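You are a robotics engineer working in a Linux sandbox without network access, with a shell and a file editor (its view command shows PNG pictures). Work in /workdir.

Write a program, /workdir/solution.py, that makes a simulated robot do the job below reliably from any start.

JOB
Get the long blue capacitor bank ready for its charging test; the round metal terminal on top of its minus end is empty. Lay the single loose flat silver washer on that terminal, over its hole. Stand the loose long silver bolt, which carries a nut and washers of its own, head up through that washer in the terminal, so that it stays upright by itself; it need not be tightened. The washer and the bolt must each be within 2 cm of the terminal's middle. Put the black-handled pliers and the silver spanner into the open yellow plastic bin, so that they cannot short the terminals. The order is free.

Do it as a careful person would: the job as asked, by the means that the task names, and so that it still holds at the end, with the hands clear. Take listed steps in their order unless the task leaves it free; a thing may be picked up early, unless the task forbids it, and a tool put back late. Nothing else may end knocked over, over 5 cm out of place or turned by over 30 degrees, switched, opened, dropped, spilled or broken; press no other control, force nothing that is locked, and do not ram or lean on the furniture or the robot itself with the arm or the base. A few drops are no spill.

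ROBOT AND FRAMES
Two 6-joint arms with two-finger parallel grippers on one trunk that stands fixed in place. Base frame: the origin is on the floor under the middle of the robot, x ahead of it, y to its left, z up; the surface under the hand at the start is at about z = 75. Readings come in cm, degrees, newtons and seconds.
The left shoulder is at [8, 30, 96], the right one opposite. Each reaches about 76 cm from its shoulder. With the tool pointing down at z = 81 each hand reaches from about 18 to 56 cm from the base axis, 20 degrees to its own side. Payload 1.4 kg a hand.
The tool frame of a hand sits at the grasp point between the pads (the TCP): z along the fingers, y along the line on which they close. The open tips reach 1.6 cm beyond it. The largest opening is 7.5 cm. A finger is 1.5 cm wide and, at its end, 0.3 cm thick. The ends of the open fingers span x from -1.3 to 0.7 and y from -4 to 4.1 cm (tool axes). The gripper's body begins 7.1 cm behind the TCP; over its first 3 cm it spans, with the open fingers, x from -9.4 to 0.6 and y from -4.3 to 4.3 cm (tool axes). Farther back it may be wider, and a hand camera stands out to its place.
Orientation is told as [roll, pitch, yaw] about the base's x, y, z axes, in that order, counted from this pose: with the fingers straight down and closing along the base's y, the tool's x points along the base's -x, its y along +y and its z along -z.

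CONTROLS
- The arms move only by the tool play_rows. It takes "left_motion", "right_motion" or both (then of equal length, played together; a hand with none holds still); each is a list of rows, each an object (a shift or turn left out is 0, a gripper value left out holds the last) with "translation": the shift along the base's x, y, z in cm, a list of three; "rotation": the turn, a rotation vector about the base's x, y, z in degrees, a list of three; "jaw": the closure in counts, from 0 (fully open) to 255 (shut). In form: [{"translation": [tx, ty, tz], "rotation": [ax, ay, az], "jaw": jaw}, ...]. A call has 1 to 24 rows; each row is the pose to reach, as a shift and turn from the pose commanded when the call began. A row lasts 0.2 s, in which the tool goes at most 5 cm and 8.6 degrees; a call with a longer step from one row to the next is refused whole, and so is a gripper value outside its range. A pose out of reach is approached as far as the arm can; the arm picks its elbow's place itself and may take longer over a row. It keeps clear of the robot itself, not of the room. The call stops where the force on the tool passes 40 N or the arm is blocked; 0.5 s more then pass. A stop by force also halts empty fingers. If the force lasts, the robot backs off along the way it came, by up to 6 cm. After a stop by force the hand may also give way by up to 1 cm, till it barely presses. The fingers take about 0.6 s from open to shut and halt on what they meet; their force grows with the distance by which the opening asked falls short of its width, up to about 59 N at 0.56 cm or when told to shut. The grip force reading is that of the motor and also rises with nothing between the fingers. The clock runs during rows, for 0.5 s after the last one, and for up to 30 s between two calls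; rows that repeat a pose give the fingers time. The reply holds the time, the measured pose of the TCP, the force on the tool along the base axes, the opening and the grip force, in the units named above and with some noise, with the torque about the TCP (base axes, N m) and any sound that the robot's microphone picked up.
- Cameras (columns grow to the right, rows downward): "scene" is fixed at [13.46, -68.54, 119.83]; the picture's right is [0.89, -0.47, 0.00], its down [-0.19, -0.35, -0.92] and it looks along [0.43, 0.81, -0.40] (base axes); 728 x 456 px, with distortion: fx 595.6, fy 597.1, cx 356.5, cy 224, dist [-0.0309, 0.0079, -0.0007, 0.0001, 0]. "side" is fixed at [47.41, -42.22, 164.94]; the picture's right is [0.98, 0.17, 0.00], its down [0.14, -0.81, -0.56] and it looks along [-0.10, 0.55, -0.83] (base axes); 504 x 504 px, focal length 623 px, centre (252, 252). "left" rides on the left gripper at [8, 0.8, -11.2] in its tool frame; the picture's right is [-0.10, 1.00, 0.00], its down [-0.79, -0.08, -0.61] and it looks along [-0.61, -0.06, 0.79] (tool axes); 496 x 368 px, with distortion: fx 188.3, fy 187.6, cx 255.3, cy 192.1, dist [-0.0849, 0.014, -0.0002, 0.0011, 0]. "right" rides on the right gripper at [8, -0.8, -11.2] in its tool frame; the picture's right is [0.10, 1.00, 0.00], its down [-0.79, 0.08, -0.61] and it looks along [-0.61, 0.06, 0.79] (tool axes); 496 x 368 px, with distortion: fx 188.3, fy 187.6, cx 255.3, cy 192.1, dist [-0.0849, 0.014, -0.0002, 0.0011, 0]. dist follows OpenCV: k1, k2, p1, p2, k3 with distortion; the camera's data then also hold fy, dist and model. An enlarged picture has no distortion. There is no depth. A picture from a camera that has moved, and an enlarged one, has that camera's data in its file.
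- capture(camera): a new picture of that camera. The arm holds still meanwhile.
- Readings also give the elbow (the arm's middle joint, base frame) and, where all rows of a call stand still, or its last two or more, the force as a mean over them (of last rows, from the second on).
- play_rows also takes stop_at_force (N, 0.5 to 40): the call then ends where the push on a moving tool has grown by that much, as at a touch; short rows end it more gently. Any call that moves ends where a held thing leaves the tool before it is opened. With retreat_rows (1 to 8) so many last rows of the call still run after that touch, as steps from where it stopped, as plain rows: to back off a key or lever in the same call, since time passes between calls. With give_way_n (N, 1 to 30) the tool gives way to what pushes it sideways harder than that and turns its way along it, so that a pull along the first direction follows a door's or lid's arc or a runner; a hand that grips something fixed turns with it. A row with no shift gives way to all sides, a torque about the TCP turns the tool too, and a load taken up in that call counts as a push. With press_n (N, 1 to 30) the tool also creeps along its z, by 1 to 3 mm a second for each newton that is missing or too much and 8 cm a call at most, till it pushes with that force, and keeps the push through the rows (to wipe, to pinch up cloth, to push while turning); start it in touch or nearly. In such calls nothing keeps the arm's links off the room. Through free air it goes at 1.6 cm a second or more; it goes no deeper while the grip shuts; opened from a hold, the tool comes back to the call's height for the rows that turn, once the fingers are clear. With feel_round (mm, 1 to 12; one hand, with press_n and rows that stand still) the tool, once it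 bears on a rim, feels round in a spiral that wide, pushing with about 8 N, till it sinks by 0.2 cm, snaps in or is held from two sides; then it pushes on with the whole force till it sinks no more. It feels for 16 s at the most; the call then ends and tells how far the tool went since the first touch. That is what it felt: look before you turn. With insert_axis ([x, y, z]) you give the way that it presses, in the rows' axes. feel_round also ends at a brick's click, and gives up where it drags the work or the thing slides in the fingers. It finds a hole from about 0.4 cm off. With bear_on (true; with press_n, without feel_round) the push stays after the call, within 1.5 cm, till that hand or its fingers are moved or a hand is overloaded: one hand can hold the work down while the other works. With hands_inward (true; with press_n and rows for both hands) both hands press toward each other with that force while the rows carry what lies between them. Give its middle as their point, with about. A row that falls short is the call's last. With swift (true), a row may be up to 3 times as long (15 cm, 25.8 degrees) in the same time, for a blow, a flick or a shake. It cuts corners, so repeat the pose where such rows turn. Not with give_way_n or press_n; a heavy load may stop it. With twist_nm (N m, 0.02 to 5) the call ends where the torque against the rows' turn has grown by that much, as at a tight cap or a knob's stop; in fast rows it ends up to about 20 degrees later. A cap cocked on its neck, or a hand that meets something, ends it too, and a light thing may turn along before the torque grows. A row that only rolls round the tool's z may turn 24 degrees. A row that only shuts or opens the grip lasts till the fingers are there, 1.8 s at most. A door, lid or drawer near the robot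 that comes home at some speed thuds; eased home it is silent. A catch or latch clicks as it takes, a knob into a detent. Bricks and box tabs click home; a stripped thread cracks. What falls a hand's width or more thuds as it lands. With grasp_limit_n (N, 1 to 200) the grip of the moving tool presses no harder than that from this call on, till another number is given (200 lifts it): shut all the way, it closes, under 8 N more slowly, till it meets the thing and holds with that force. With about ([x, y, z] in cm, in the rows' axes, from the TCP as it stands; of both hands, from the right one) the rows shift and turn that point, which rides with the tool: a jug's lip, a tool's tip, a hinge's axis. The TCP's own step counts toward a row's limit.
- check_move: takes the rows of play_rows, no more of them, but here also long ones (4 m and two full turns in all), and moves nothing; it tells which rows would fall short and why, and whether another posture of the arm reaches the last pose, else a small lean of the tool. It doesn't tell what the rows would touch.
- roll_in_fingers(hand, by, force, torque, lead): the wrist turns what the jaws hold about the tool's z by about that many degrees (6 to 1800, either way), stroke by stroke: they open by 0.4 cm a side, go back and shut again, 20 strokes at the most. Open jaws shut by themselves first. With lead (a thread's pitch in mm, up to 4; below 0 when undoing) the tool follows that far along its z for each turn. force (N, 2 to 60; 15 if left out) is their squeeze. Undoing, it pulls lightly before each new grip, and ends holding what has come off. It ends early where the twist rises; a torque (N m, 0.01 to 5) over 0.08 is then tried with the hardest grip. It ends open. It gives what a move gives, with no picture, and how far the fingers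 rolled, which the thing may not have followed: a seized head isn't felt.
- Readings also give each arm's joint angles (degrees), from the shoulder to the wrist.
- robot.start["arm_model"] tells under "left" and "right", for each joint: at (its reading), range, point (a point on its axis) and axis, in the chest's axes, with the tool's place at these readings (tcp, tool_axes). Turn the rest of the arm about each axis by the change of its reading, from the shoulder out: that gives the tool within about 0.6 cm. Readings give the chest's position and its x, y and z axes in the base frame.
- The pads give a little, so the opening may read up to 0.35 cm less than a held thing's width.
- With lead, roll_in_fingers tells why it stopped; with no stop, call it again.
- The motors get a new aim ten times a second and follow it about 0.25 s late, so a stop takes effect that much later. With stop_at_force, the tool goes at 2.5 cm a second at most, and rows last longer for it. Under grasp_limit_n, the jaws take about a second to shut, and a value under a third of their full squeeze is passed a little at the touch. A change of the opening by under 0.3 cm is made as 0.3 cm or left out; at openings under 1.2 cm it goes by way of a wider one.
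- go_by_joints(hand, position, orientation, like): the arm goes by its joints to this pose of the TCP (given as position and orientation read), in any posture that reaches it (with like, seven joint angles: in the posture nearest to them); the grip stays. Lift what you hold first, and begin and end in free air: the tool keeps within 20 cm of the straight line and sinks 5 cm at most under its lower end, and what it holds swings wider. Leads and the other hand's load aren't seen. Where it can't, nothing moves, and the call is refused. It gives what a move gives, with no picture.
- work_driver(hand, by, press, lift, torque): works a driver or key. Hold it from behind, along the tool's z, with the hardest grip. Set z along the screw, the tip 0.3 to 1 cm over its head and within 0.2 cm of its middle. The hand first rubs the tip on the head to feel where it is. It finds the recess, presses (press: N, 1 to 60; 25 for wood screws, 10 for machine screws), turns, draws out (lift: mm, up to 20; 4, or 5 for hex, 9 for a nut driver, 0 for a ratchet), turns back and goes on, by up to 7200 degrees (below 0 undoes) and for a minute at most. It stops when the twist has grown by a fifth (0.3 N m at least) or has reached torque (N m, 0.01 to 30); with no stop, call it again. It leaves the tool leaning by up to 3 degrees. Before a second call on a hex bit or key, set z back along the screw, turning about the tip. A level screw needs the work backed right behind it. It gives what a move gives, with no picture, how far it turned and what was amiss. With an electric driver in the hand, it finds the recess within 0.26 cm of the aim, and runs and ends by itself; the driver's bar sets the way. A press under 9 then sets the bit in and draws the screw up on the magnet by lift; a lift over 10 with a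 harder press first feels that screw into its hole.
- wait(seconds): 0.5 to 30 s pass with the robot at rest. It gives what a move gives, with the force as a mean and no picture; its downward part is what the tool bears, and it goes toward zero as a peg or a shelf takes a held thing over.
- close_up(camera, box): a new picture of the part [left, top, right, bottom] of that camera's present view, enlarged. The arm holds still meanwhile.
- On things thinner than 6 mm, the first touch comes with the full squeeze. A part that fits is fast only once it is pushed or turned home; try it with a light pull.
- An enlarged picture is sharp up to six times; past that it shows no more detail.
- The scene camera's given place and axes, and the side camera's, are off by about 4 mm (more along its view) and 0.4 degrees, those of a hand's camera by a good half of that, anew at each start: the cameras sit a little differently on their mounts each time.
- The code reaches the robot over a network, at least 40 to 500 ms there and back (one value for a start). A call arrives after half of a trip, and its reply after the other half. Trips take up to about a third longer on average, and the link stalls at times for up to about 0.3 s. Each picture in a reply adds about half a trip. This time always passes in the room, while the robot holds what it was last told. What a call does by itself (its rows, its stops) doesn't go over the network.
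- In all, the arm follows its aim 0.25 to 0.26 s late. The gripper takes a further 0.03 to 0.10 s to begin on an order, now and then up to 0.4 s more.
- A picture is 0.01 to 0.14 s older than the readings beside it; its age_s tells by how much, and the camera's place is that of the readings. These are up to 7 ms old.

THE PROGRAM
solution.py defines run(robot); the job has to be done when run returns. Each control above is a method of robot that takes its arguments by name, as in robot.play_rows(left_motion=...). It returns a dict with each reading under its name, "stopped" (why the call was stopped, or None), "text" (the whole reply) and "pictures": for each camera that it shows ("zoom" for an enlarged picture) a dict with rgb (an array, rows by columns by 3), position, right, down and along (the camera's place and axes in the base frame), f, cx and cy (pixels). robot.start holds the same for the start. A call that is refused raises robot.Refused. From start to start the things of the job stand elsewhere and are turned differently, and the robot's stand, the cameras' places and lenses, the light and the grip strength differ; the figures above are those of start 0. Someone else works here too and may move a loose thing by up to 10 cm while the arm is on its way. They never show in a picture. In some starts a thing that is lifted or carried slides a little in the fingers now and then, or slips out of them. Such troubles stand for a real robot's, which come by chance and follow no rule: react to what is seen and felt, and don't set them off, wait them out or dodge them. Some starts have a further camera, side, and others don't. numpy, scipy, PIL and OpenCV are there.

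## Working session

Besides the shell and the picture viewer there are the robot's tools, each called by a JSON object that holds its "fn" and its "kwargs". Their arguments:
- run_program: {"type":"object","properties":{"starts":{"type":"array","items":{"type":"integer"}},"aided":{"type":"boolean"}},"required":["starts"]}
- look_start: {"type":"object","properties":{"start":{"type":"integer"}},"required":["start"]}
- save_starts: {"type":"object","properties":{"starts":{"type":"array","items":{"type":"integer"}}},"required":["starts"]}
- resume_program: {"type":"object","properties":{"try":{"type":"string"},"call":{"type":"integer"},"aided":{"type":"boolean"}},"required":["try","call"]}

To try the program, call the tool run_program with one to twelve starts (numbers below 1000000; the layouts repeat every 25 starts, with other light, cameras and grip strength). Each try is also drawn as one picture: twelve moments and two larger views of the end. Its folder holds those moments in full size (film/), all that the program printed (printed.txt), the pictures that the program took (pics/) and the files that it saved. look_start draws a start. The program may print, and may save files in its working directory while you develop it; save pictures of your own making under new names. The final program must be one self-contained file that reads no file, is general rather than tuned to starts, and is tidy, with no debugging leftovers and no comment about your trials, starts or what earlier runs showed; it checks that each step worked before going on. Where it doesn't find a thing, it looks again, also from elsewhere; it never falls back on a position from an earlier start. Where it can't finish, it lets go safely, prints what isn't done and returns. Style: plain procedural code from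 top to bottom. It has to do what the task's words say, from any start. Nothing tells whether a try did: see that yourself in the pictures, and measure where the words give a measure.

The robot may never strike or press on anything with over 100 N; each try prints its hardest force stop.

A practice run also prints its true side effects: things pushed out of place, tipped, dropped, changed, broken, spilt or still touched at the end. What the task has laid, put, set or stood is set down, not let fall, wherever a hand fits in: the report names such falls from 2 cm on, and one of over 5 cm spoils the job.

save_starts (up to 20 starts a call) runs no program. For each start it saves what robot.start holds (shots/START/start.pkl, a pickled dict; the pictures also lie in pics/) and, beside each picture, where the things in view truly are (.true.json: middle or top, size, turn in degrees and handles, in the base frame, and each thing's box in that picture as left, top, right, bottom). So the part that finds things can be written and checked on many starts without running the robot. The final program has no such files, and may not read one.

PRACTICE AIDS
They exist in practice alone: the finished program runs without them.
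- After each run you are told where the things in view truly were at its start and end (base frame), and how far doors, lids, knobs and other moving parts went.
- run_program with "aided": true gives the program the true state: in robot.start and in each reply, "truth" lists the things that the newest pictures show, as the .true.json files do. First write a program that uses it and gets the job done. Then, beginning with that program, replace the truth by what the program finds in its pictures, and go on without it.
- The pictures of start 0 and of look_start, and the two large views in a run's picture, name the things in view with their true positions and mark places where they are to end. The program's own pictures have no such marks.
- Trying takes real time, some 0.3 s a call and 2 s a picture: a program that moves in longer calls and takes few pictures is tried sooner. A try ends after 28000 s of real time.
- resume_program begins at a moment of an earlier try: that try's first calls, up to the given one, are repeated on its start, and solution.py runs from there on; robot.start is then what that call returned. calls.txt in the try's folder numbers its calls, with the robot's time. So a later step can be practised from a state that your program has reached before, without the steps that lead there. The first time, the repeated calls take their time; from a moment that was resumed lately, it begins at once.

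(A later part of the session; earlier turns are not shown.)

{"fn": "run_program", "kwargs": {"starts": [202,204,209,210,211,212]}}

```text
start 202: the program ran to its end; ended at 1039 s after 683 calls; force stops 0; side effects: none; picture: runs/055_start202/film.png
truly, at the start (base frame, cm): washer middle [53.0, 0.0, 75.1], turned -90.0 degrees; supercapacitor bank middle [43.5, 24.9, 82.1], turned -82.0 degrees; minus terminal bolt middle [34.0, 15.0, 78.4], turned -90.0 degrees; pliers middle [38.8, 0.1, 75.6], turned 81.0 degrees; parts bin middle [53.0, -22.0, 81.2], turned -90.0 degrees; spanner middle [33.0, -19.7, 75.4], turned 85.0 degrees; plus terminal washer middle [41.3, 40.6, 89.4], slid to -0.0 (shut 0.0, open 2.7); plus spring washer middle [41.3, 40.6, 89.6], slid to 0.03 (shut 0.0, open 2.8); plus terminal nut middle [41.3, 40.6, 90.0], turned to 90.0 degrees (shut 0.0, open 7862.0); plus terminal bolt middle [41.3, 40.6, 91.1], turned -82.0 degrees; minus terminal nut middle [34.0, 15.0, 76.5], turned to 90.0 degrees (shut 0.0, open 12470.0); minus terminal washer middle [34.0, 15.0, 75.8], slid to -0.02 (shut 0.0, open 4.3); marker pen middle [47.0, -44.0, 75.9], turned 7.0 degrees; glass fuse middle [57.0, -33.5, 75.3], turned -65.0 degrees; adapter plus wire middle [51.4, 34.0, 75.4]; pen middle [45.0, -51.0, 75.5], turned -6.0 degrees
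truly, at the end (base frame, cm): washer middle [45.7, 8.4, 89.4], turned -115.0 degrees; supercapacitor bank middle [43.4, 24.9, 82.1], turned -82.0 degrees; minus terminal bolt middle [45.8, 8.3, 92.5], turned 99.0 degrees; pliers middle [52.3, -22.1, 76.5], turned 2.0 degrees; parts bin middle [53.0, -22.0, 81.2], turned -90.0 degrees; spanner middle [52.6, -24.5, 75.8], turned -2.0 degrees; plus terminal bolt middle [41.3, 40.6, 91.1], turned -82.0 degrees; plus terminal nut middle [41.3, 40.6, 90.0], turned to 90.0 degrees (shut 0.0, open 7862.0); plus spring washer middle [41.3, 40.6, 89.6], slid to 0.03 (shut 0.0, open 2.8); plus terminal washer middle [41.3, 40.6, 89.4], slid to -0.0 (shut 0.0, open 2.7); minus terminal nut middle [45.8, 8.3, 90.6], turned to 90.0 degrees (shut 0.0, open 12470.0); minus spring washer middle [45.8, 8.3, 90.1], slid to 0.03 (shut 0.0, open 4.4); minus terminal washer middle [45.8, 8.3, 89.9], slid to -0.02 (shut 0.0, open 4.3); marker pen middle [47.0, -44.0, 75.9], turned 7.0 degrees; adapter plus wire middle [51.4, 34.0, 75.4]; fan rotor middle [34.6, 62.8, 85.8], turned to -0.0 degrees (shut 0.0, open 360.0)
truly, parts that move: plus terminal washer slides from 0 (shut) to 27 (open) mm: -0 at the start, -0 to -0 on the way, -0 at the end; plus spring washer slides from 0 (shut) to 28 (open) mm: 0.3 at the start, 0.3 to 0.3 on the way, 0.3 at the end; plus terminal nut turns from 0 (shut) to 7862 (open) degrees: 90 at the start, 90 to 90 on the way, 90 at the end; minus terminal nut turns from 0 (shut) to 12470 (open) degrees: 90 at the start, 90 to 90 on the way, 90 at the end; minus terminal washer slides from 0 (shut) to 43 (open) mm: -0.2 at the start, -0.2 to -0.2 on the way, -0.2 at the end; black alligator clip lever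 turns from 0 (shut) to 38 (open) degrees: -0 at the start, -0 to -0 on the way, -0 at the end; fan rotor turns from 0 (shut) to 360 (open) degrees: -0 at the start, -0 to -0 on the way, -0 at the end; pliers handle turns from 0 (shut) to 34 (open) degrees: 5 at the start, -0 to 5 on the way, 0.1 at the end
Setback with the bolt: the washer has moved off the hole.
The job is done.

start 204: the program ran to its end; ended at 660 s after 368 calls; force stops 0; side effects: none; picture: runs/055_start204/film.png
truly, at the start (base frame, cm): washer middle [53.0, 0.0, 75.1], turned -90.0 degrees; supercapacitor bank middle [43.5, 24.9, 82.1], turned -82.0 degrees; minus terminal bolt middle [34.0, 15.0, 78.4], turned -90.0 degrees; pliers middle [38.8, 0.1, 75.6], turned 81.0 degrees; parts bin middle [53.0, -22.0, 81.2], turned -90.0 degrees; spanner middle [34.3, -20.0, 75.4], turned 75.0 degrees; plus terminal washer middle [41.3, 40.6, 89.4], slid to -0.0 (shut 0.0, open 2.7); plus terminal nut middle [41.3, 40.6, 90.0], turned to 90.0 degrees (shut 0.0, open 7862.0); plus terminal bolt middle [41.3, 40.6, 91.1], turned -82.0 degrees; minus terminal nut middle [34.0, 15.0, 76.5], turned to 90.0 degrees (shut 0.0, open 12470.0); minus terminal washer middle [34.0, 15.0, 75.8], slid to -0.02 (shut 0.0, open 4.3); marker pen middle [47.0, -44.0, 75.9], turned 7.0 degrees; glass fuse middle [57.0, -33.5, 75.3], turned -65.0 degrees; adapter plus wire middle [51.4, 34.0, 75.4]; pen middle [45.0, -51.0, 75.5], turned -6.0 degrees; ceramic fuse middle [61.0, -34.7, 75.3], turned -105.0 degrees
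truly, at the end (base frame, cm): washer middle [45.8, 8.3, 89.4], turned -110.0 degrees; supercapacitor bank middle [43.5, 24.9, 82.1], turned -82.0 degrees; minus terminal bolt middle [45.8, 8.3, 92.5], turned 88.0 degrees; pliers middle [52.4, -22.4, 76.5], turned 0.0 degrees; parts bin middle [53.0, -22.0, 81.2], turned -90.0 degrees; spanner middle [52.8, -24.3, 75.8], turned 1.0 degrees; plus terminal bolt middle [41.3, 40.6, 91.1], turned -82.0 degrees; plus terminal nut middle [41.3, 40.6, 90.0], turned to 90.0 degrees (shut 0.0, open 7862.0); plus terminal washer middle [41.3, 40.6, 89.4], slid to -0.0 (shut 0.0, open 2.7); minus terminal nut middle [45.8, 8.3, 90.6], turned to 90.0 degrees (shut 0.0, open 12470.0); minus spring washer middle [45.8, 8.3, 90.1], slid to 0.03 (shut 0.0, open 4.4); minus terminal washer middle [45.8, 8.3, 89.9], slid to -0.02 (shut 0.0, open 4.3); marker pen middle [47.0, -44.0, 75.9], turned 7.0 degrees; adapter plus wire middle [51.4, 34.0, 75.4]; fan rotor middle [34.6, 62.8, 85.8], turned to -0.0 degrees (shut 0.0, open 360.0); pen middle [45.0, -51.0, 75.5], turned -6.0 degrees
truly, parts that move: plus terminal washer slides from 0 (shut) to 27 (open) mm: -0 at the start, -0 to -0 on the way, -0 at the end; plus terminal nut turns from 0 (shut) to 7862 (open) degrees: 90 at the start, 90 to 90 on the way, 90 at the end; minus terminal nut turns from 0 (shut) to 12470 (open) degrees: 90 at the start, 90 to 90 on the way, 90 at the end; minus terminal washer slides from 0 (shut) to 43 (open) mm: -0.2 at the start, -0.2 to -0.2 on the way, -0.2 at the end; black alligator clip lever turns from 0 (shut) to 38 (open) degrees: -0 at the start, -0 to -0 on the way, -0 at the end; fan rotor turns from 0 (shut) to 360 (open) degrees: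 -0 at the start, -0 to -0 on the way, -0 at the end; pliers handle turns from 0 (shut) to 34 (open) degrees: 5 at the start, -0 to 5 on the way, 0 at the end; plus spring washer slides from 0 (shut) to 28 (open) mm: 0.3 at the start, 0.3 to 0.3 on the way, 0.3 at the end
The job is done.

start 209: the program ran to its end; ended at 610 s after 357 calls; force stops 0; side effects: none; picture: runs/055_start209/film.png
truly, at the start (base frame, cm): washer middle [48.0, 10.0, 75.1], turned -90.0 degrees; supercapacitor bank middle [38.5, 34.9, 82.1], turned -82.0 degrees; minus terminal bolt middle [29.0, 25.0, 78.4], turned -90.0 degrees; pliers middle [31.4, 6.2, 75.6], turned 76.0 degrees; parts bin middle [48.0, -12.0, 81.2], turned -90.0 degrees; spanner middle [30.9, -16.2, 75.4], turned 101.0 degrees; marker pen middle [42.0, -34.0, 75.9], turned 7.0 degrees; minus terminal nut middle [29.0, 25.0, 76.5], turned to 90.0 degrees (shut 0.0, open 12470.0); minus terminal washer middle [29.0, 25.0, 75.8], slid to -0.02 (shut 0.0, open 4.3); pen middle [40.0, -41.0, 75.5], turned -6.0 degrees; glass fuse middle [52.0, -23.5, 75.3], turned -65.0 degrees; unmarked bare wire end middle [43.9, 25.4, 75.1], turned -90.0 degrees; plus terminal washer middle [36.3, 50.6, 89.4], slid to -0.0 (shut 0.0, open 2.7); plus spring washer middle [36.3, 50.6, 89.6], slid to 0.03 (shut 0.0, open 2.8); plus terminal nut middle [36.3, 50.6, 90.0], turned to 90.0 degrees (shut 0.0, open 7862.0); plus terminal bolt middle [36.3, 50.6, 91.1], turned -82.0 degrees
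truly, at the end (base frame, cm): washer middle [40.9, 18.3, 89.4], turned -100.0 degrees; supercapacitor bank middle [38.4, 34.9, 82.1], turned -82.0 degrees; minus terminal bolt middle [40.8, 18.3, 92.5], turned 112.0 degrees; pliers middle [47.5, -12.5, 76.5], turned 1.0 degrees; parts bin middle [48.0, -12.0, 81.2], turned -90.0 degrees; spanner middle [48.1, -14.7, 75.8], turned -3.0 degrees; minus terminal nut middle [40.8, 18.3, 90.6], turned to 90.0 degrees (shut 0.0, open 12470.0); minus spring washer middle [40.8, 18.3, 90.1], slid to 0.03 (shut 0.0, open 4.4); minus terminal washer middle [40.8, 18.3, 89.9], slid to -0.02 (shut 0.0, open 4.3); plus terminal bolt middle [36.3, 50.6, 91.1], turned -82.0 degrees; plus terminal nut middle [36.3, 50.6, 90.0], turned to 90.0 degrees (shut 0.0, open 7862.0); plus terminal washer middle [36.3, 50.6, 89.4], slid to -0.0 (shut 0.0, open 2.7); marker pen middle [42.0, -34.0, 75.9], turned 7.0 degrees; pen middle [40.0, -41.0, 75.5], turned -6.0 degrees; unmarked bare wire end middle [43.9, 25.4, 75.1], turned -90.0 degrees; adapter minus wire middle [48.0, 36.6, 75.2]
truly, parts that move: minus terminal nut turns from 0 (shut) to 12470 (open) degrees: 90 at the start, 90 to 90 on the way, 90 at the end; minus terminal washer slides from 0 (shut) to 43 (open) mm: -0.2 at the start, -0.2 to -0.2 on the way, -0.2 at the end; plus terminal washer slides from 0 (shut) to 27 (open) mm: -0 at the start, -0 to -0 on the way, -0 at the end; plus spring washer slides from 0 (shut) to 28 (open) mm: 0.3 at the start, 0.3 to 0.3 on the way, 0.3 at the end; plus terminal nut turns from 0 (shut) to 7862 (open) degrees: 90 at the start, 90 to 90 on the way, 90 at the end; pliers handle turns from 0 (shut) to 34 (open) degrees: 5 at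 the start, -0 to 5 on the way, 0 at the end; black alligator clip lever turns from 0 (shut) to 38 (open) degrees: -0 at the start, -0 to -0 on the way, -0 at the end; multimeter range dial turns from 0 (shut) to 180 (open) degrees: 54 at the start, 54 to 54 on the way, 54 at the end
The job is done.

start 210: the program ran to its end; ended at 689 s after 351 calls; force stops 0; side effects: none; picture: runs/055_start210/film.png
truly, at the start (base frame, cm): washer middle [53.0, 5.0, 75.1], turned -90.0 degrees; supercapacitor bank middle [43.5, 29.9, 82.1], turned -82.0 degrees; minus terminal bolt middle [34.0, 20.0, 78.4], turned -90.0 degrees; pliers middle [38.8, 5.1, 75.6], turned 81.0 degrees; parts bin middle [53.0, -17.0, 81.2], turned -90.0 degrees; spanner middle [34.3, -19.6, 75.4], turned -74.0 degrees; minus terminal nut middle [34.0, 20.0, 76.5], turned to 90.0 degrees (shut 0.0, open 12470.0); minus terminal washer middle [34.0, 20.0, 75.8], slid to -0.02 (shut 0.0, open 4.3); marker pen middle [47.0, -39.0, 75.9], turned 7.0 degrees; plus terminal washer middle [41.3, 45.6, 89.4], slid to -0.0 (shut 0.0, open 2.7); plus spring washer middle [41.3, 45.6, 89.6], slid to 0.03 (shut 0.0, open 2.8); plus terminal nut middle [41.3, 45.6, 90.0], turned to 90.0 degrees (shut 0.0, open 7862.0); plus terminal bolt middle [41.3, 45.6, 91.1], turned -82.0 degrees; pen middle [45.0, -46.0, 75.5], turned -6.0 degrees; glass fuse middle [57.0, -28.5, 75.3], turned -65.0 degrees; ceramic fuse middle [61.0, -29.7, 75.3], turned -105.0 degrees
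truly, at the end (base frame, cm): washer middle [46.0, 13.3, 89.4], turned -103.0 degrees; supercapacitor bank middle [43.5, 29.9, 82.1], turned -82.0 degrees; minus terminal bolt middle [45.9, 13.3, 92.5], turned 94.0 degrees; pliers middle [52.3, -17.3, 76.4], turned 0.0 degrees; parts bin middle [53.0, -17.0, 81.2], turned -90.0 degrees; spanner middle [52.4, -18.5, 75.8], turned 180.0 degrees; plus terminal bolt middle [41.3, 45.6, 91.1], turned -82.0 degrees; plus terminal nut middle [41.3, 45.6, 90.0], turned to 90.0 degrees (shut 0.0, open 7862.0); plus terminal washer middle [41.3, 45.6, 89.4], slid to -0.0 (shut 0.0, open 2.7); minus terminal nut middle [45.9, 13.3, 90.6], turned to 90.0 degrees (shut 0.0, open 12470.0); minus spring washer middle [45.9, 13.3, 90.1], slid to 0.03 (shut 0.0, open 4.4); minus terminal washer middle [45.9, 13.3, 89.9], slid to -0.02 (shut 0.0, open 4.3); marker pen middle [47.0, -39.0, 75.9], turned 7.0 degrees; pen middle [45.0, -46.0, 75.5], turned -6.0 degrees; adapter plus wire middle [51.4, 39.0, 75.4]; adapter minus wire middle [53.0, 31.6, 75.2]
truly, parts that move: minus terminal nut turns from 0 (shut) to 12470 (open) degrees: 90 at the start, 90 to 90 on the way, 90 at the end; minus terminal washer slides from 0 (shut) to 43 (open) mm: -0.2 at the start, -0.2 to -0.2 on the way, -0.2 at the end; plus terminal washer slides from 0 (shut) to 27 (open) mm: -0 at the start, -0 to -0 on the way, -0 at the end; plus spring washer slides from 0 (shut) to 28 (open) mm: 0.3 at the start, 0.3 to 0.3 on the way, 0.3 at the end; plus terminal nut turns from 0 (shut) to 7862 (open) degrees: 90 at the start, 90 to 90 on the way, 90 at the end; pliers handle turns from 0 (shut) to 34 (open) degrees: 5 at the start, -0 to 5 on the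 way, -0 at the end; black alligator clip lever turns from 0 (shut) to 38 (open) degrees: -0 at the start, -0 to -0 on the way, -0 at the end; multimeter range dial turns from 0 (shut) to 180 (open) degrees: 54 at the start, 54 to 54 on the way, 54 at the end
The job is done.

start 211: the program ran to its end; ended at 660 s after 366 calls; force stops 0; side effects: none; picture: runs/055_start211/film.png
truly, at the start (base frame, cm): washer middle [53.0, 10.0, 75.1], turned -90.0 degrees; supercapacitor bank middle [43.5, 34.9, 82.1], turned -82.0 degrees; minus terminal bolt middle [34.0, 25.0, 78.4], turned -90.0 degrees; pliers middle [38.8, 10.1, 75.6], turned 81.0 degrees; parts bin middle [53.0, -12.0, 81.2], turned -90.0 degrees; spanner middle [34.8, -13.2, 75.4], turned 66.0 degrees; minus terminal nut middle [34.0, 25.0, 76.5], turned to 90.0 degrees (shut 0.0, open 12470.0); minus terminal washer middle [34.0, 25.0, 75.8], slid to -0.02 (shut 0.0, open 4.3); marker pen middle [47.0, -34.0, 75.9], turned 7.0 degrees; pen middle [45.0, -41.0, 75.5], turned -6.0 degrees; glass fuse middle [57.0, -23.5, 75.3], turned -65.0 degrees; plus terminal washer middle [41.3, 50.6, 89.4], slid to -0.0 (shut 0.0, open 2.7); plus spring washer middle [41.3, 50.6, 89.6], slid to 0.03 (shut 0.0, open 2.8); plus terminal nut middle [41.3, 50.6, 90.0], turned to 90.0 degrees (shut 0.0, open 7862.0); plus terminal bolt middle [41.3, 50.6, 91.1], turned -82.0 degrees; pliers handle middle [36.7, 10.3, 75.6], turned to 5.0 degrees (shut 0.0, open 34.0)
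truly, at the end (base frame, cm): washer middle [45.8, 18.3, 89.4], turned -100.0 degrees; supercapacitor bank middle [43.4, 34.9, 82.1], turned -82.0 degrees; minus terminal bolt middle [45.8, 18.3, 92.5], turned 109.0 degrees; pliers middle [52.4, -12.4, 76.6], turned -2.0 degrees; parts bin middle [53.0, -12.0, 81.2], turned -90.0 degrees; spanner middle [52.8, -13.9, 75.8], turned -2.0 degrees; minus terminal nut middle [45.8, 18.3, 90.6], turned to 90.0 degrees (shut 0.0, open 12470.0); minus spring washer middle [45.8, 18.3, 90.1], slid to 0.03 (shut 0.0, open 4.4); minus terminal washer middle [45.8, 18.3, 89.9], slid to -0.02 (shut 0.0, open 4.3); plus terminal bolt middle [41.3, 50.6, 91.1], turned -82.0 degrees; plus terminal nut middle [41.3, 50.6, 90.0], turned to 90.0 degrees (shut 0.0, open 7862.0); plus terminal washer middle [41.3, 50.6, 89.4], slid to -0.0 (shut 0.0, open 2.7); pen middle [45.0, -41.0, 75.5], turned -6.0 degrees; marker pen middle [47.0, -34.0, 75.9], turned 7.0 degrees; adapter minus wire middle [53.0, 36.6, 75.2]; adapter plus wire middle [51.4, 44.0, 75.4]
truly, parts that move: minus terminal nut turns from 0 (shut) to 12470 (open) degrees: 90 at the start, 90 to 90 on the way, 90 at the end; minus terminal washer slides from 0 (shut) to 43 (open) mm: -0.2 at the start, -0.2 to -0.2 on the way, -0.2 at the end; plus terminal washer slides from 0 (shut) to 27 (open) mm: -0 at the start, -0 to -0 on the way, -0 at the end; plus spring washer slides from 0 (shut) to 28 (open) mm: 0.3 at the start, 0.3 to 0.3 on the way, 0.3 at the end; plus terminal nut turns from 0 (shut) to 7862 (open) degrees: 90 at the start, 90 to 90 on the way, 90 at the end; pliers handle turns from 0 (shut) to 34 (open) degrees: 5 at the start, -0 to 5 on the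 way, 0 at the end; black alligator clip lever turns from 0 (shut) to 38 (open) degrees: -0 at the start, -0 to -0 on the way, -0 at the end; multimeter range dial turns from 0 (shut) to 180 (open) degrees: 54 at the start, 54 to 54 on the way, 54 at the end
The job is done.

start 212: the program ran to its end; ended at 613 s after 348 calls; force stops 0; side effects: none; picture: runs/055_start212/film.png
truly, at the start (base frame, cm): washer middle [48.0, 10.0, 75.1], turned -90.0 degrees; supercapacitor bank middle [38.5, 34.9, 82.1], turned -82.0 degrees; minus terminal bolt middle [29.0, 25.0, 78.4], turned -90.0 degrees; pliers middle [33.8, 10.1, 75.6], turned 81.0 degrees; parts bin middle [48.0, -12.0, 81.2], turned -90.0 degrees; spanner middle [29.9, -18.2, 75.4], turned -87.0 degrees; minus terminal nut middle [29.0, 25.0, 76.5], turned to 90.0 degrees (shut 0.0, open 12470.0); marker pen middle [42.0, -34.0, 75.9], turned 7.0 degrees; minus terminal washer middle [29.0, 25.0, 75.8], slid to -0.02 (shut 0.0, open 4.3); pen middle [40.0, -41.0, 75.5], turned -6.0 degrees; glass fuse middle [52.0, -23.5, 75.3], turned -65.0 degrees; unmarked bare wire end middle [43.9, 25.4, 75.1], turned -90.0 degrees; ceramic fuse middle [56.0, -24.7, 75.3], turned -105.0 degrees; plus terminal washer middle [36.3, 50.6, 89.4], slid to -0.0 (shut 0.0, open 2.7); plus spring washer middle [36.3, 50.6, 89.6], slid to 0.03 (shut 0.0, open 2.8); plus terminal nut middle [36.3, 50.6, 90.0], turned to 90.0 degrees (shut 0.0, open 7862.0)
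truly, at the end (base frame, cm): washer middle [41.0, 18.3, 89.4], turned -91.0 degrees; supercapacitor bank middle [38.5, 34.9, 82.1], turned -82.0 degrees; minus terminal bolt middle [40.9, 18.3, 92.5], turned 111.0 degrees; pliers middle [47.8, -12.5, 76.4], turned 1.0 degrees; parts bin middle [48.0, -12.0, 81.2], turned -90.0 degrees; spanner middle [47.6, -13.7, 75.8], turned -180.0 degrees; minus terminal nut middle [40.9, 18.3, 90.6], turned to 90.0 degrees (shut 0.0, open 12470.0); minus spring washer middle [40.9, 18.3, 90.1], slid to 0.03 (shut 0.0, open 4.4); minus terminal washer middle [40.9, 18.3, 89.9], slid to -0.02 (shut 0.0, open 4.3); plus terminal bolt middle [36.3, 50.6, 91.1], turned -82.0 degrees; plus terminal nut middle [36.3, 50.6, 90.0], turned to 90.0 degrees (shut 0.0, open 7862.0); plus terminal washer middle [36.3, 50.6, 89.4], slid to -0.0 (shut 0.0, open 2.7); marker pen middle [42.0, -34.0, 75.9], turned 7.0 degrees; pen middle [40.0, -41.0, 75.5], turned -6.0 degrees; unmarked bare wire end middle [43.9, 25.4, 75.1], turned -90.0 degrees; adapter minus wire middle [48.0, 36.6, 75.2]
truly, parts that move: minus terminal nut turns from 0 (shut) to 12470 (open) degrees: 90 at the start, 90 to 90 on the way, 90 at the end; minus terminal washer slides from 0 (shut) to 43 (open) mm: -0.2 at the start, -0.2 to -0.2 on the way, -0.2 at the end; plus terminal washer slides from 0 (shut) to 27 (open) mm: -0 at the start, -0 to -0 on the way, -0 at the end; plus spring washer slides from 0 (shut) to 28 (open) mm: 0.3 at the start, 0.3 to 0.3 on the way, 0.3 at the end; plus terminal nut turns from 0 (shut) to 7862 (open) degrees: 90 at the start, 90 to 90 on the way, 90 at the end; pliers handle turns from 0 (shut) to 34 (open) degrees: 5 at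 the start, -0 to 5 on the way, -0 at the end; black alligator clip lever turns from 0 (shut) to 38 (open) degrees: -0 at the start, -0 to -0 on the way, -0 at the end; multimeter range dial turns from 0 (shut) to 180 (open) degrees: 54 at the start, 54 to 54 on the way, 54 at the end
The job is done.
```

View /workdir/runs/055_start202/film.png

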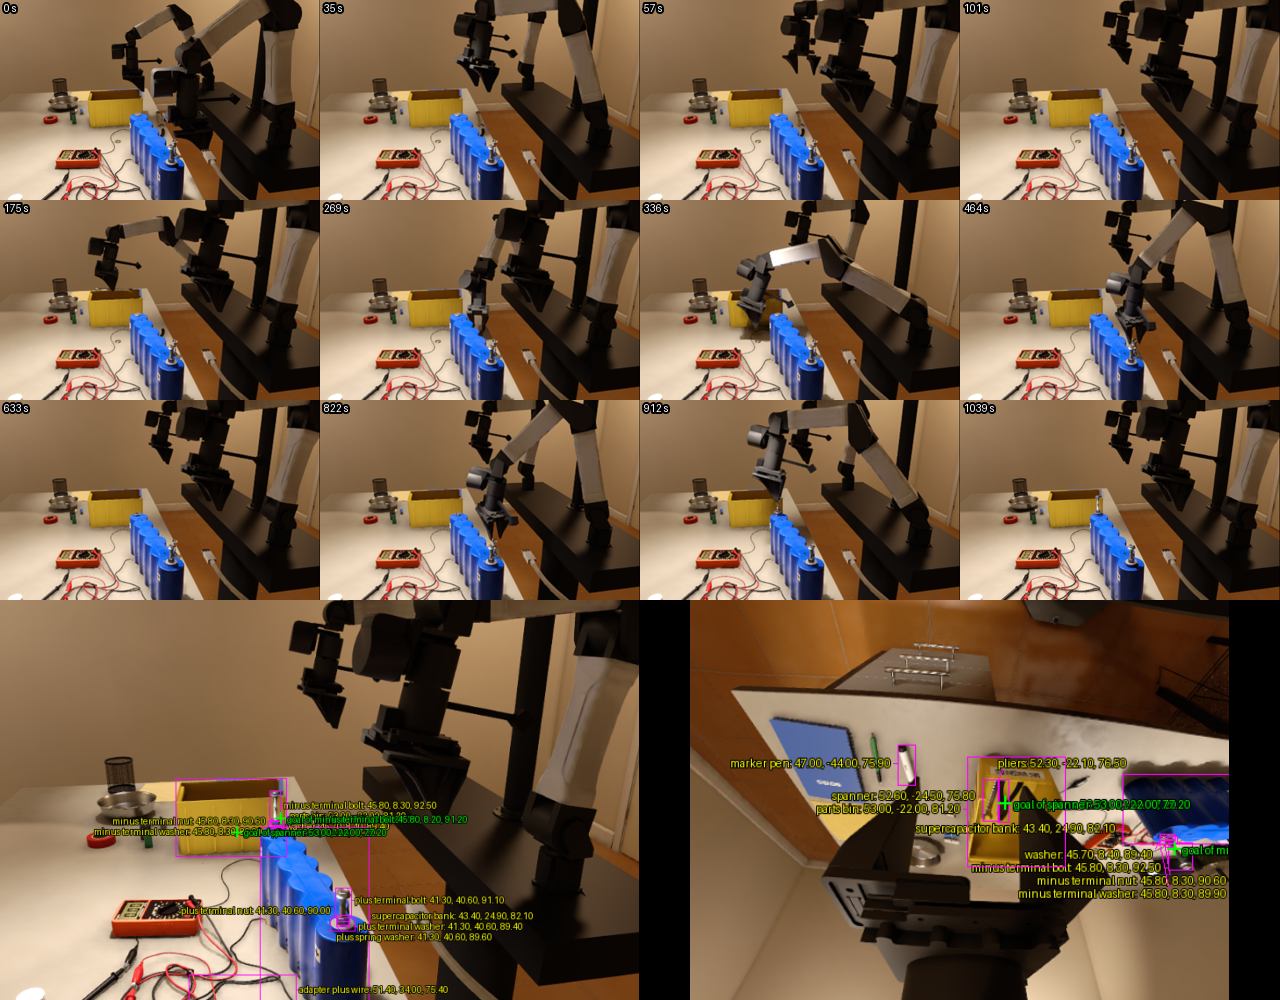

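{"fn": "run_program", "kwargs": {"starts": [213,214,215,216,218,219]}}

```text
start 213: the program ran to its end; ended at 1177 s after 674 calls; force stops 0; side effects: none; picture: runs/056_start213/film.png
truly, at the start (base frame, cm): washer middle [48.0, 5.0, 75.1], turned -90.0 degrees; supercapacitor bank middle [38.5, 29.9, 82.1], turned -82.0 degrees; minus terminal bolt middle [29.0, 20.0, 78.4], turned -90.0 degrees; pliers middle [33.8, 5.1, 75.6], turned 81.0 degrees; parts bin middle [46.5, -17.3, 81.2], turned -92.0 degrees; spanner middle [29.6, -17.5, 75.4], turned -88.0 degrees; marker pen middle [42.0, -39.0, 75.9], turned 7.0 degrees; minus terminal nut middle [29.0, 20.0, 76.5], turned to 90.0 degrees (shut 0.0, open 12470.0); plus terminal washer middle [36.3, 45.6, 89.4], slid to -0.0 (shut 0.0, open 2.7); plus spring washer middle [36.3, 45.6, 89.6], slid to 0.03 (shut 0.0, open 2.8); minus terminal washer middle [29.0, 20.0, 75.8], slid to -0.02 (shut 0.0, open 4.3); plus terminal nut middle [36.3, 45.6, 90.0], turned to 90.0 degrees (shut 0.0, open 7862.0); plus terminal bolt middle [36.3, 45.6, 91.1], turned -82.0 degrees; glass fuse middle [52.0, -28.5, 75.3], turned -65.0 degrees; pen middle [40.0, -46.0, 75.5], turned -6.0 degrees; ceramic fuse middle [56.0, -29.7, 75.3], turned -105.0 degrees
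truly, at the end (base frame, cm): washer middle [40.8, 13.3, 89.4], turned -110.0 degrees; supercapacitor bank middle [38.5, 29.9, 82.1], turned -82.0 degrees; minus terminal bolt middle [40.9, 13.3, 92.5], turned 88.0 degrees; pliers middle [45.5, -17.2, 76.3], turned -2.0 degrees; parts bin middle [46.5, -16.9, 81.2], turned -92.0 degrees; spanner middle [46.2, -19.0, 75.8], turned 178.0 degrees; plus terminal bolt middle [36.3, 45.6, 91.1], turned -82.0 degrees; plus terminal nut middle [36.3, 45.6, 90.0], turned to 90.0 degrees (shut 0.0, open 7862.0); plus terminal washer middle [36.3, 45.6, 89.4], slid to -0.0 (shut 0.0, open 2.7); minus terminal nut middle [40.9, 13.3, 90.6], turned to 90.0 degrees (shut 0.0, open 12470.0); minus spring washer middle [40.9, 13.3, 90.1], slid to 0.03 (shut 0.0, open 4.4); minus terminal washer middle [40.9, 13.3, 89.9], slid to -0.02 (shut 0.0, open 4.3); marker pen middle [42.0, -39.0, 75.9], turned 7.0 degrees; pen middle [40.0, -46.0, 75.5], turned -6.0 degrees; adapter plus wire middle [46.4, 39.0, 75.4]; adapter minus wire middle [48.0, 31.6, 75.2]
truly, parts that move: minus terminal nut turns from 0 (shut) to 12470 (open) degrees: 90 at the start, 90 to 90 on the way, 90 at the end; plus terminal washer slides from 0 (shut) to 27 (open) mm: -0 at the start, -0 to -0 on the way, -0 at the end; plus spring washer slides from 0 (shut) to 28 (open) mm: 0.3 at the start, 0.3 to 0.3 on the way, 0.3 at the end; minus terminal washer slides from 0 (shut) to 43 (open) mm: -0.2 at the start, -0.2 to -0.2 on the way, -0.2 at the end; plus terminal nut turns from 0 (shut) to 7862 (open) degrees: 90 at the start, 90 to 90 on the way, 90 at the end; pliers handle turns from 0 (shut) to 34 (open) degrees: 5 at the start, -0 to 5 on the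 way, -0 at the end; black alligator clip lever turns from 0 (shut) to 38 (open) degrees: -0 at the start, -0 to -0 on the way, -0 at the end; multimeter range dial turns from 0 (shut) to 180 (open) degrees: 54 at the start, 54 to 54 on the way, 54 at the end
Setback with the bolt: the terminal's hole is not to be seen through the washer.
Setback with the bolt: the bolt missed the fingers or slipped out.
The job is done.

start 214: the program ran to its end; ended at 649 s after 362 calls; force stops 0; side effects: none; picture: runs/056_start214/film.png
truly, at the start (base frame, cm): washer middle [53.0, 5.0, 75.1], turned -90.0 degrees; supercapacitor bank middle [43.5, 29.9, 82.1], turned -82.0 degrees; minus terminal bolt middle [34.0, 20.0, 78.4], turned -90.0 degrees; pliers middle [38.8, 5.1, 75.6], turned 81.0 degrees; parts bin middle [52.9, -14.7, 81.2], turned -96.0 degrees; spanner middle [36.0, -14.0, 75.4], turned -90.0 degrees; minus terminal nut middle [34.0, 20.0, 76.5], turned to 90.0 degrees (shut 0.0, open 12470.0); minus terminal washer middle [34.0, 20.0, 75.8], slid to -0.02 (shut 0.0, open 4.3); marker pen middle [47.0, -39.0, 75.9], turned 7.0 degrees; plus terminal washer middle [41.3, 45.6, 89.4], slid to -0.0 (shut 0.0, open 2.7); plus spring washer middle [41.3, 45.6, 89.6], slid to 0.03 (shut 0.0, open 2.8); plus terminal nut middle [41.3, 45.6, 90.0], turned to 90.0 degrees (shut 0.0, open 7862.0); plus terminal bolt middle [41.3, 45.6, 91.1], turned -82.0 degrees; pen middle [45.0, -46.0, 75.5], turned -6.0 degrees; glass fuse middle [57.0, -28.5, 75.3], turned -65.0 degrees; ceramic fuse middle [61.0, -29.7, 75.3], turned -105.0 degrees
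truly, at the end (base frame, cm): washer middle [45.8, 13.4, 89.4], turned -97.0 degrees; supercapacitor bank middle [43.5, 29.9, 82.1], turned -82.0 degrees; minus terminal bolt middle [45.8, 13.3, 92.5], turned 90.0 degrees; pliers middle [52.2, -14.8, 76.4], turned -3.0 degrees; parts bin middle [52.9, -14.6, 81.2], turned -96.0 degrees; spanner middle [52.1, -16.1, 75.8], turned 175.0 degrees; plus terminal bolt middle [41.3, 45.6, 91.1], turned -82.0 degrees; plus terminal nut middle [41.3, 45.6, 90.0], turned to 90.0 degrees (shut 0.0, open 7862.0); plus terminal washer middle [41.3, 45.6, 89.4], slid to -0.0 (shut 0.0, open 2.7); minus terminal nut middle [45.8, 13.3, 90.6], turned to 90.0 degrees (shut 0.0, open 12470.0); minus spring washer middle [45.8, 13.3, 90.1], slid to 0.03 (shut 0.0, open 4.4); minus terminal washer middle [45.8, 13.3, 89.9], slid to -0.02 (shut 0.0, open 4.3); marker pen middle [47.0, -39.0, 75.9], turned 7.0 degrees; pen middle [45.0, -46.0, 75.5], turned -6.0 degrees; adapter plus wire middle [51.4, 39.0, 75.4]; adapter minus wire middle [53.0, 31.6, 75.2]
truly, parts that move: minus terminal nut turns from 0 (shut) to 12470 (open) degrees: 90 at the start, 90 to 90 on the way, 90 at the end; minus terminal washer slides from 0 (shut) to 43 (open) mm: -0.2 at the start, -0.2 to -0.2 on the way, -0.2 at the end; plus terminal washer slides from 0 (shut) to 27 (open) mm: -0 at the start, -0 to -0 on the way, -0 at the end; plus spring washer slides from 0 (shut) to 28 (open) mm: 0.3 at the start, 0.3 to 0.3 on the way, 0.3 at the end; plus terminal nut turns from 0 (shut) to 7862 (open) degrees: 90 at the start, 90 to 90 on the way, 90 at the end; pliers handle turns from 0 (shut) to 34 (open) degrees: 5 at the start, -0 to 5 on the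 way, 0 at the end; black alligator clip lever turns from 0 (shut) to 38 (open) degrees: -0 at the start, -0 to -0 on the way, -0 at the end; multimeter range dial turns from 0 (shut) to 180 (open) degrees: 54 at the start, 54 to 54 on the way, 54 at the end
The job is done.

start 215: the program ran to its end; ended at 1163 s after 667 calls; force stops 0; side effects: washer tipped; washer was dropped, not set down; picture: runs/056_start215/film.png
truly, at the start (base frame, cm): washer middle [53.0, 5.0, 75.1], turned -90.0 degrees; supercapacitor bank middle [43.5, 29.9, 82.1], turned -82.0 degrees; minus terminal bolt middle [34.0, 20.0, 78.4], turned -90.0 degrees; pliers middle [38.8, 5.1, 75.6], turned 81.0 degrees; parts bin middle [53.0, -17.0, 81.2], turned -90.0 degrees; spanner middle [35.0, -14.8, 75.4], turned -111.0 degrees; minus terminal nut middle [34.0, 20.0, 76.5], turned to 90.0 degrees (shut 0.0, open 12470.0); minus terminal washer middle [34.0, 20.0, 75.8], slid to -0.02 (shut 0.0, open 4.3); marker pen middle [47.0, -39.0, 75.9], turned 7.0 degrees; plus terminal washer middle [41.3, 45.6, 89.4], slid to -0.0 (shut 0.0, open 2.7); plus spring washer middle [41.3, 45.6, 89.6], slid to 0.03 (shut 0.0, open 2.8); plus terminal nut middle [41.3, 45.6, 90.0], turned to 90.0 degrees (shut 0.0, open 7862.0); plus terminal bolt middle [41.3, 45.6, 91.1], turned -82.0 degrees; pen middle [45.0, -46.0, 75.5], turned -6.0 degrees; glass fuse middle [57.0, -28.5, 75.3], turned -65.0 degrees; unmarked bare wire end middle [48.9, 20.4, 75.1], turned -90.0 degrees
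truly, at the end (base frame, cm): washer middle [38.5, -2.8, 75.1], turned -91.0 degrees; supercapacitor bank middle [43.5, 29.9, 82.1], turned -82.0 degrees; minus terminal bolt middle [34.0, 20.0, 78.4], turned -90.0 degrees; pliers middle [52.8, -16.9, 76.3], turned 2.0 degrees; parts bin middle [53.1, -16.7, 81.2], turned -90.0 degrees; spanner middle [52.3, -19.3, 75.8], turned 173.0 degrees; plus terminal bolt middle [41.3, 45.6, 91.1], turned -82.0 degrees; plus terminal nut middle [41.3, 45.6, 90.0], turned to 90.0 degrees (shut 0.0, open 7862.0); plus spring washer middle [41.3, 45.6, 89.6], slid to 0.03 (shut 0.0, open 2.8); plus terminal washer middle [41.3, 45.6, 89.4], slid to -0.0 (shut 0.0, open 2.7); minus terminal nut middle [34.0, 20.0, 76.5], turned to 90.0 degrees (shut 0.0, open 12470.0); minus terminal washer middle [34.0, 20.0, 75.8], slid to -0.02 (shut 0.0, open 4.3); marker pen middle [47.0, -39.0, 75.9], turned 7.0 degrees; pen middle [45.0, -46.0, 75.5], turned -6.0 degrees; adapter plus wire middle [51.4, 39.0, 75.4]; unmarked bare wire end middle [49.1, 20.5, 75.1], turned -92.0 degrees
truly, parts that move: minus terminal nut turns from 0 (shut) to 12470 (open) degrees: 90 at the start, 90 to 90 on the way, 90 at the end; minus terminal washer slides from 0 (shut) to 43 (open) mm: -0.2 at the start, -0.2 to -0.2 on the way, -0.2 at the end; plus terminal washer slides from 0 (shut) to 27 (open) mm: -0 at the start, -0 to -0 on the way, -0 at the end; plus spring washer slides from 0 (shut) to 28 (open) mm: 0.3 at the start, 0.3 to 0.3 on the way, 0.3 at the end; plus terminal nut turns from 0 (shut) to 7862 (open) degrees: 90 at the start, 90 to 90 on the way, 90 at the end; pliers handle turns from 0 (shut) to 34 (open) degrees: 5 at the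 start, -0 to 5 on the way, 0.4 at the end; black alligator clip lever turns from 0 (shut) to 38 (open) degrees: -0 at the start, -0 to -0 on the way, -0 at the end; minus spring washer slides from 0 (shut) to 44 (open) mm: 0.3 at the start, 0.3 to 0.3 on the way, 0.3 at the end
Setback with the washer: stopped in row 12 (left hand): the held thing left the tool; the commanded pose is now the measured one.
Setback with the washer: stopped in row 10 (left hand): the held thing left the tool; the commanded pose is now the measured one.
Setback with the washer: stopped in row 1 (left hand): the held thing left the tool; the commanded pose is now the measured one.
Setback with the washer: there is no room to take the washer.
Setback with the washer: there is no room to take the washer.
Setback with the washer: there is no room to take the washer.
Setback with the washer: there is no room to take the washer.
Not done: the washer onto the terminal, the bolt into the terminal.

start 216: the program ran to its end; ended at 821 s after 459 calls; force stops 0; side effects: none; picture: runs/056_start216/film.png
truly, at the start (base frame, cm): washer middle [48.0, 5.0, 75.1], turned -90.0 degrees; supercapacitor bank middle [38.5, 29.9, 82.1], turned -82.0 degrees; minus terminal bolt middle [29.0, 20.0, 78.4], turned -90.0 degrees; pliers middle [33.8, 5.1, 75.6], turned 81.0 degrees; parts bin middle [48.0, -17.0, 81.2], turned -90.0 degrees; spanner middle [29.5, -19.1, 75.4], turned -94.0 degrees; marker pen middle [42.0, -39.0, 75.9], turned 7.0 degrees; minus terminal nut middle [29.0, 20.0, 76.5], turned to 90.0 degrees (shut 0.0, open 12470.0); minus terminal washer middle [29.0, 20.0, 75.8], slid to -0.02 (shut 0.0, open 4.3); plus terminal washer middle [36.3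, 45.6, 89.4], slid to -0.0 (shut 0.0, open 2.7); plus spring washer middle [36.3, 45.6, 89.6], slid to 0.03 (shut 0.0, open 2.8); plus terminal nut middle [36.3, 45.6, 90.0], turned to 90.0 degrees (shut 0.0, open 7862.0); plus terminal bolt middle [36.3, 45.6, 91.1], turned -82.0 degrees; glass fuse middle [52.0, -28.5, 75.3], turned -65.0 degrees; pen middle [40.0, -46.0, 75.5], turned -6.0 degrees; ceramic fuse middle [56.0, -29.7, 75.3], turned -105.0 degrees
truly, at the end (base frame, cm): washer middle [40.9, 13.4, 89.4], turned -110.0 degrees; supercapacitor bank middle [38.5, 29.9, 82.1], turned -82.0 degrees; minus terminal bolt middle [40.9, 13.3, 92.5], turned 102.0 degrees; pliers middle [48.0, -17.0, 76.3], turned 0.0 degrees; parts bin middle [48.2, -16.7, 81.2], turned -91.0 degrees; spanner middle [47.8, -19.3, 75.8], turned 170.0 degrees; plus terminal bolt middle [36.3, 45.6, 91.1], turned -82.0 degrees; plus terminal nut middle [36.3, 45.6, 90.0], turned to 90.0 degrees (shut 0.0, open 7862.0); plus terminal washer middle [36.3, 45.6, 89.4], slid to -0.0 (shut 0.0, open 2.7); minus terminal nut middle [40.9, 13.3, 90.6], turned to 90.0 degrees (shut 0.0, open 12470.0); minus spring washer middle [40.9, 13.3, 90.1], slid to 0.03 (shut 0.0, open 4.4); minus terminal washer middle [40.9, 13.3, 89.9], slid to -0.02 (shut 0.0, open 4.3); marker pen middle [42.0, -39.0, 75.9], turned 7.0 degrees; pen middle [40.0, -46.0, 75.5], turned -6.0 degrees; adapter plus wire middle [46.4, 39.0, 75.4]; adapter minus wire middle [48.0, 31.6, 75.2]
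truly, parts that move: minus terminal nut turns from 0 (shut) to 12470 (open) degrees: 90 at the start, 90 to 90 on the way, 90 at the end; minus terminal washer slides from 0 (shut) to 43 (open) mm: -0.2 at the start, -0.2 to -0.2 on the way, -0.2 at the end; plus terminal washer slides from 0 (shut) to 27 (open) mm: -0 at the start, -0 to -0 on the way, -0 at the end; plus spring washer slides from 0 (shut) to 28 (open) mm: 0.3 at the start, 0.3 to 0.3 on the way, 0.3 at the end; plus terminal nut turns from 0 (shut) to 7862 (open) degrees: 90 at the start, 90 to 90 on the way, 90 at the end; pliers handle turns from 0 (shut) to 34 (open) degrees: 5 at the start, -0 to 5 on the way, 0.3 at the end; black alligator clip lever turns from 0 (shut) to 38 (open) degrees: -0 at the start, -0 to -0 on the way, -0 at the end; multimeter range dial turns from 0 (shut) to 180 (open) degrees: 54 at the start, 54 to 54 on the way, 54 at the end
Setback with the spanner: the spanner cannot be seen in the expected place.
The job is done.

start 218: the program ran to its end; ended at 759 s after 407 calls; force stops 0; side effects: none; picture: runs/056_start218/film.png
truly, at the start (base frame, cm): washer middle [53.0, 5.0, 75.1], turned -90.0 degrees; supercapacitor bank middle [43.5, 29.9, 82.1], turned -82.0 degrees; minus terminal bolt middle [34.0, 20.0, 78.4], turned -90.0 degrees; pliers middle [38.8, 5.1, 75.6], turned 81.0 degrees; parts bin middle [53.0, -17.0, 81.2], turned -90.0 degrees; spanner middle [34.5, -20.3, 75.4], turned 95.0 degrees; minus terminal nut middle [34.0, 20.0, 76.5], turned to 90.0 degrees (shut 0.0, open 12470.0); minus terminal washer middle [34.0, 20.0, 75.8], slid to -0.02 (shut 0.0, open 4.3); marker pen middle [47.0, -39.0, 75.9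], turned 7.0 degrees; plus terminal washer middle [41.3, 45.6, 89.4], slid to -0.0 (shut 0.0, open 2.7); plus spring washer middle [41.3, 45.6, 89.6], slid to 0.03 (shut 0.0, open 2.8); plus terminal nut middle [41.3, 45.6, 90.0], turned to 90.0 degrees (shut 0.0, open 7862.0); plus terminal bolt middle [41.3, 45.6, 91.1], turned -82.0 degrees; pen middle [45.0, -46.0, 75.5], turned -6.0 degrees; glass fuse middle [57.0, -28.5, 75.3], turned -65.0 degrees; ceramic fuse middle [61.0, -29.7, 75.3], turned -105.0 degrees
truly, at the end (base frame, cm): washer middle [45.8, 13.4, 89.4], turned -92.0 degrees; supercapacitor bank middle [43.5, 29.9, 82.1], turned -82.0 degrees; minus terminal bolt middle [45.8, 13.3, 92.5], turned 98.0 degrees; pliers middle [52.7, -17.4, 76.6], turned 3.0 degrees; parts bin middle [53.0, -17.0, 81.2], turned -90.0 degrees; spanner middle [52.7, -18.7, 75.8], turned 0.0 degrees; plus terminal bolt middle [41.3, 45.6, 91.1], turned -82.0 degrees; plus terminal nut middle [41.3, 45.6, 90.0], turned to 90.0 degrees (shut 0.0, open 7862.0); plus terminal washer middle [41.3, 45.6, 89.4], slid to -0.0 (shut 0.0, open 2.7); minus terminal nut middle [45.8, 13.3, 90.6], turned to 90.0 degrees (shut 0.0, open 12470.0); minus spring washer middle [45.8, 13.3, 90.1], slid to 0.03 (shut 0.0, open 4.4); minus terminal washer middle [45.8, 13.3, 89.9], slid to -0.02 (shut 0.0, open 4.3); marker pen middle [47.0, -39.0, 75.9], turned 7.0 degrees; pen middle [45.0, -46.0, 75.5], turned -6.0 degrees; adapter plus wire middle [51.4, 39.0, 75.4]; adapter minus wire middle [53.0, 31.6, 75.2]
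truly, parts that move: minus terminal nut turns from 0 (shut) to 12470 (open) degrees: 90 at the start, 90 to 90 on the way, 90 at the end; minus terminal washer slides from 0 (shut) to 43 (open) mm: -0.2 at the start, -0.2 to -0.2 on the way, -0.2 at the end; plus terminal washer slides from 0 (shut) to 27 (open) mm: -0 at the start, -0 to -0 on the way, -0 at the end; plus spring washer slides from 0 (shut) to 28 (open) mm: 0.3 at the start, 0.3 to 0.3 on the way, 0.3 at the end; plus terminal nut turns from 0 (shut) to 7862 (open) degrees: 90 at the start, 90 to 90 on the way, 90 at the end; pliers handle turns from 0 (shut) to 34 (open) degrees: 5 at the start, -0 to 5 on the way, -0 at the end; black alligator clip lever turns from 0 (shut) to 38 (open) degrees: -0 at the start, -0 to -0 on the way, -0 at the end; multimeter range dial turns from 0 (shut) to 180 (open) degrees: 54 at the start, 54 to 54 on the way, 54 at the end
The job is done.

start 219: the program ran to its end; ended at 630 s after 348 calls; force stops 0; side effects: none; picture: runs/056_start219/film.png
truly, at the start (base frame, cm): washer middle [48.0, 10.0, 75.1], turned -90.0 degrees; supercapacitor bank middle [38.5, 34.9, 82.1], turned -82.0 degrees; minus terminal bolt middle [29.0, 25.0, 78.4], turned -90.0 degrees; pliers middle [33.8, 10.1, 75.6], turned 81.0 degrees; parts bin middle [48.0, -12.0, 81.2], turned -90.0 degrees; spanner middle [28.9, -12.7, 75.4], turned -102.0 degrees; minus terminal nut middle [29.0, 25.0, 76.5], turned to 90.0 degrees (shut 0.0, open 12470.0); marker pen middle [42.0, -34.0, 75.9], turned 7.0 degrees; minus terminal washer middle [29.0, 25.0, 75.8], slid to -0.02 (shut 0.0, open 4.3); pen middle [40.0, -41.0, 75.5], turned -6.0 degrees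; glass fuse middle [52.0, -23.5, 75.3], turned -65.0 degrees; plus terminal washer middle [36.3, 50.6, 89.4], slid to -0.0 (shut 0.0, open 2.7); plus spring washer middle [36.3, 50.6, 89.6], slid to 0.03 (shut 0.0, open 2.8); plus terminal nut middle [36.3, 50.6, 90.0], turned to 90.0 degrees (shut 0.0, open 7862.0); ceramic fuse middle [56.0, -24.7, 75.3], turned -105.0 degrees; plus terminal bolt middle [36.3, 50.6, 91.1], turned -82.0 degrees
truly, at the end (base frame, cm): washer middle [40.9, 18.3, 89.4], turned -92.0 degrees; supercapacitor bank middle [38.5, 34.9, 82.1], turned -82.0 degrees; minus terminal bolt middle [40.9, 18.3, 92.5], turned 110.0 degrees; pliers middle [48.1, -11.5, 76.3], turned 0.0 degrees; parts bin middle [48.1, -11.7, 81.2], turned -90.0 degrees; spanner middle [47.9, -13.1, 75.8], turned 180.0 degrees; minus terminal nut middle [40.9, 18.3, 90.6], turned to 90.0 degrees (shut 0.0, open 12470.0); minus spring washer middle [40.9, 18.3, 90.1], slid to 0.03 (shut 0.0, open 4.4); minus terminal washer middle [40.9, 18.3, 89.9], slid to -0.02 (shut 0.0, open 4.3); plus terminal bolt middle [36.3, 50.6, 91.1], turned -82.0 degrees; plus terminal nut middle [36.3, 50.6, 90.0], turned to 90.0 degrees (shut 0.0, open 7862.0); plus terminal washer middle [36.3, 50.6, 89.4], slid to -0.0 (shut 0.0, open 2.7); marker pen middle [42.0, -34.0, 75.9], turned 7.0 degrees; pen middle [40.0, -41.0, 75.5], turned -6.0 degrees; adapter minus wire middle [48.0, 36.6, 75.2]; adapter plus wire middle [46.4, 44.0, 75.4]
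truly, parts that move: minus terminal nut turns from 0 (shut) to 12470 (open) degrees: 90 at the start, 90 to 90 on the way, 90 at the end; minus terminal washer slides from 0 (shut) to 43 (open) mm: -0.2 at the start, -0.2 to -0.2 on the way, -0.2 at the end; plus terminal washer slides from 0 (shut) to 27 (open) mm: -0 at the start, -0 to -0 on the way, -0 at the end; plus spring washer slides from 0 (shut) to 28 (open) mm: 0.3 at the start, 0.3 to 0.3 on the way, 0.3 at the end; plus terminal nut turns from 0 (shut) to 7862 (open) degrees: 90 at the start, 90 to 90 on the way, 90 at the end; pliers handle turns from 0 (shut) to 34 (open) degrees: 5 at the start, -0 to 5 on the way, -0 at the end; black alligator clip lever turns from 0 (shut) to 38 (open) degrees: -0 at the start, -0 to -0 on the way, -0 at the end; multimeter range dial turns from 0 (shut) to 180 (open) degrees: 54 at the start, 54 to 54 on the way, 54 at the end
The job is done.
```

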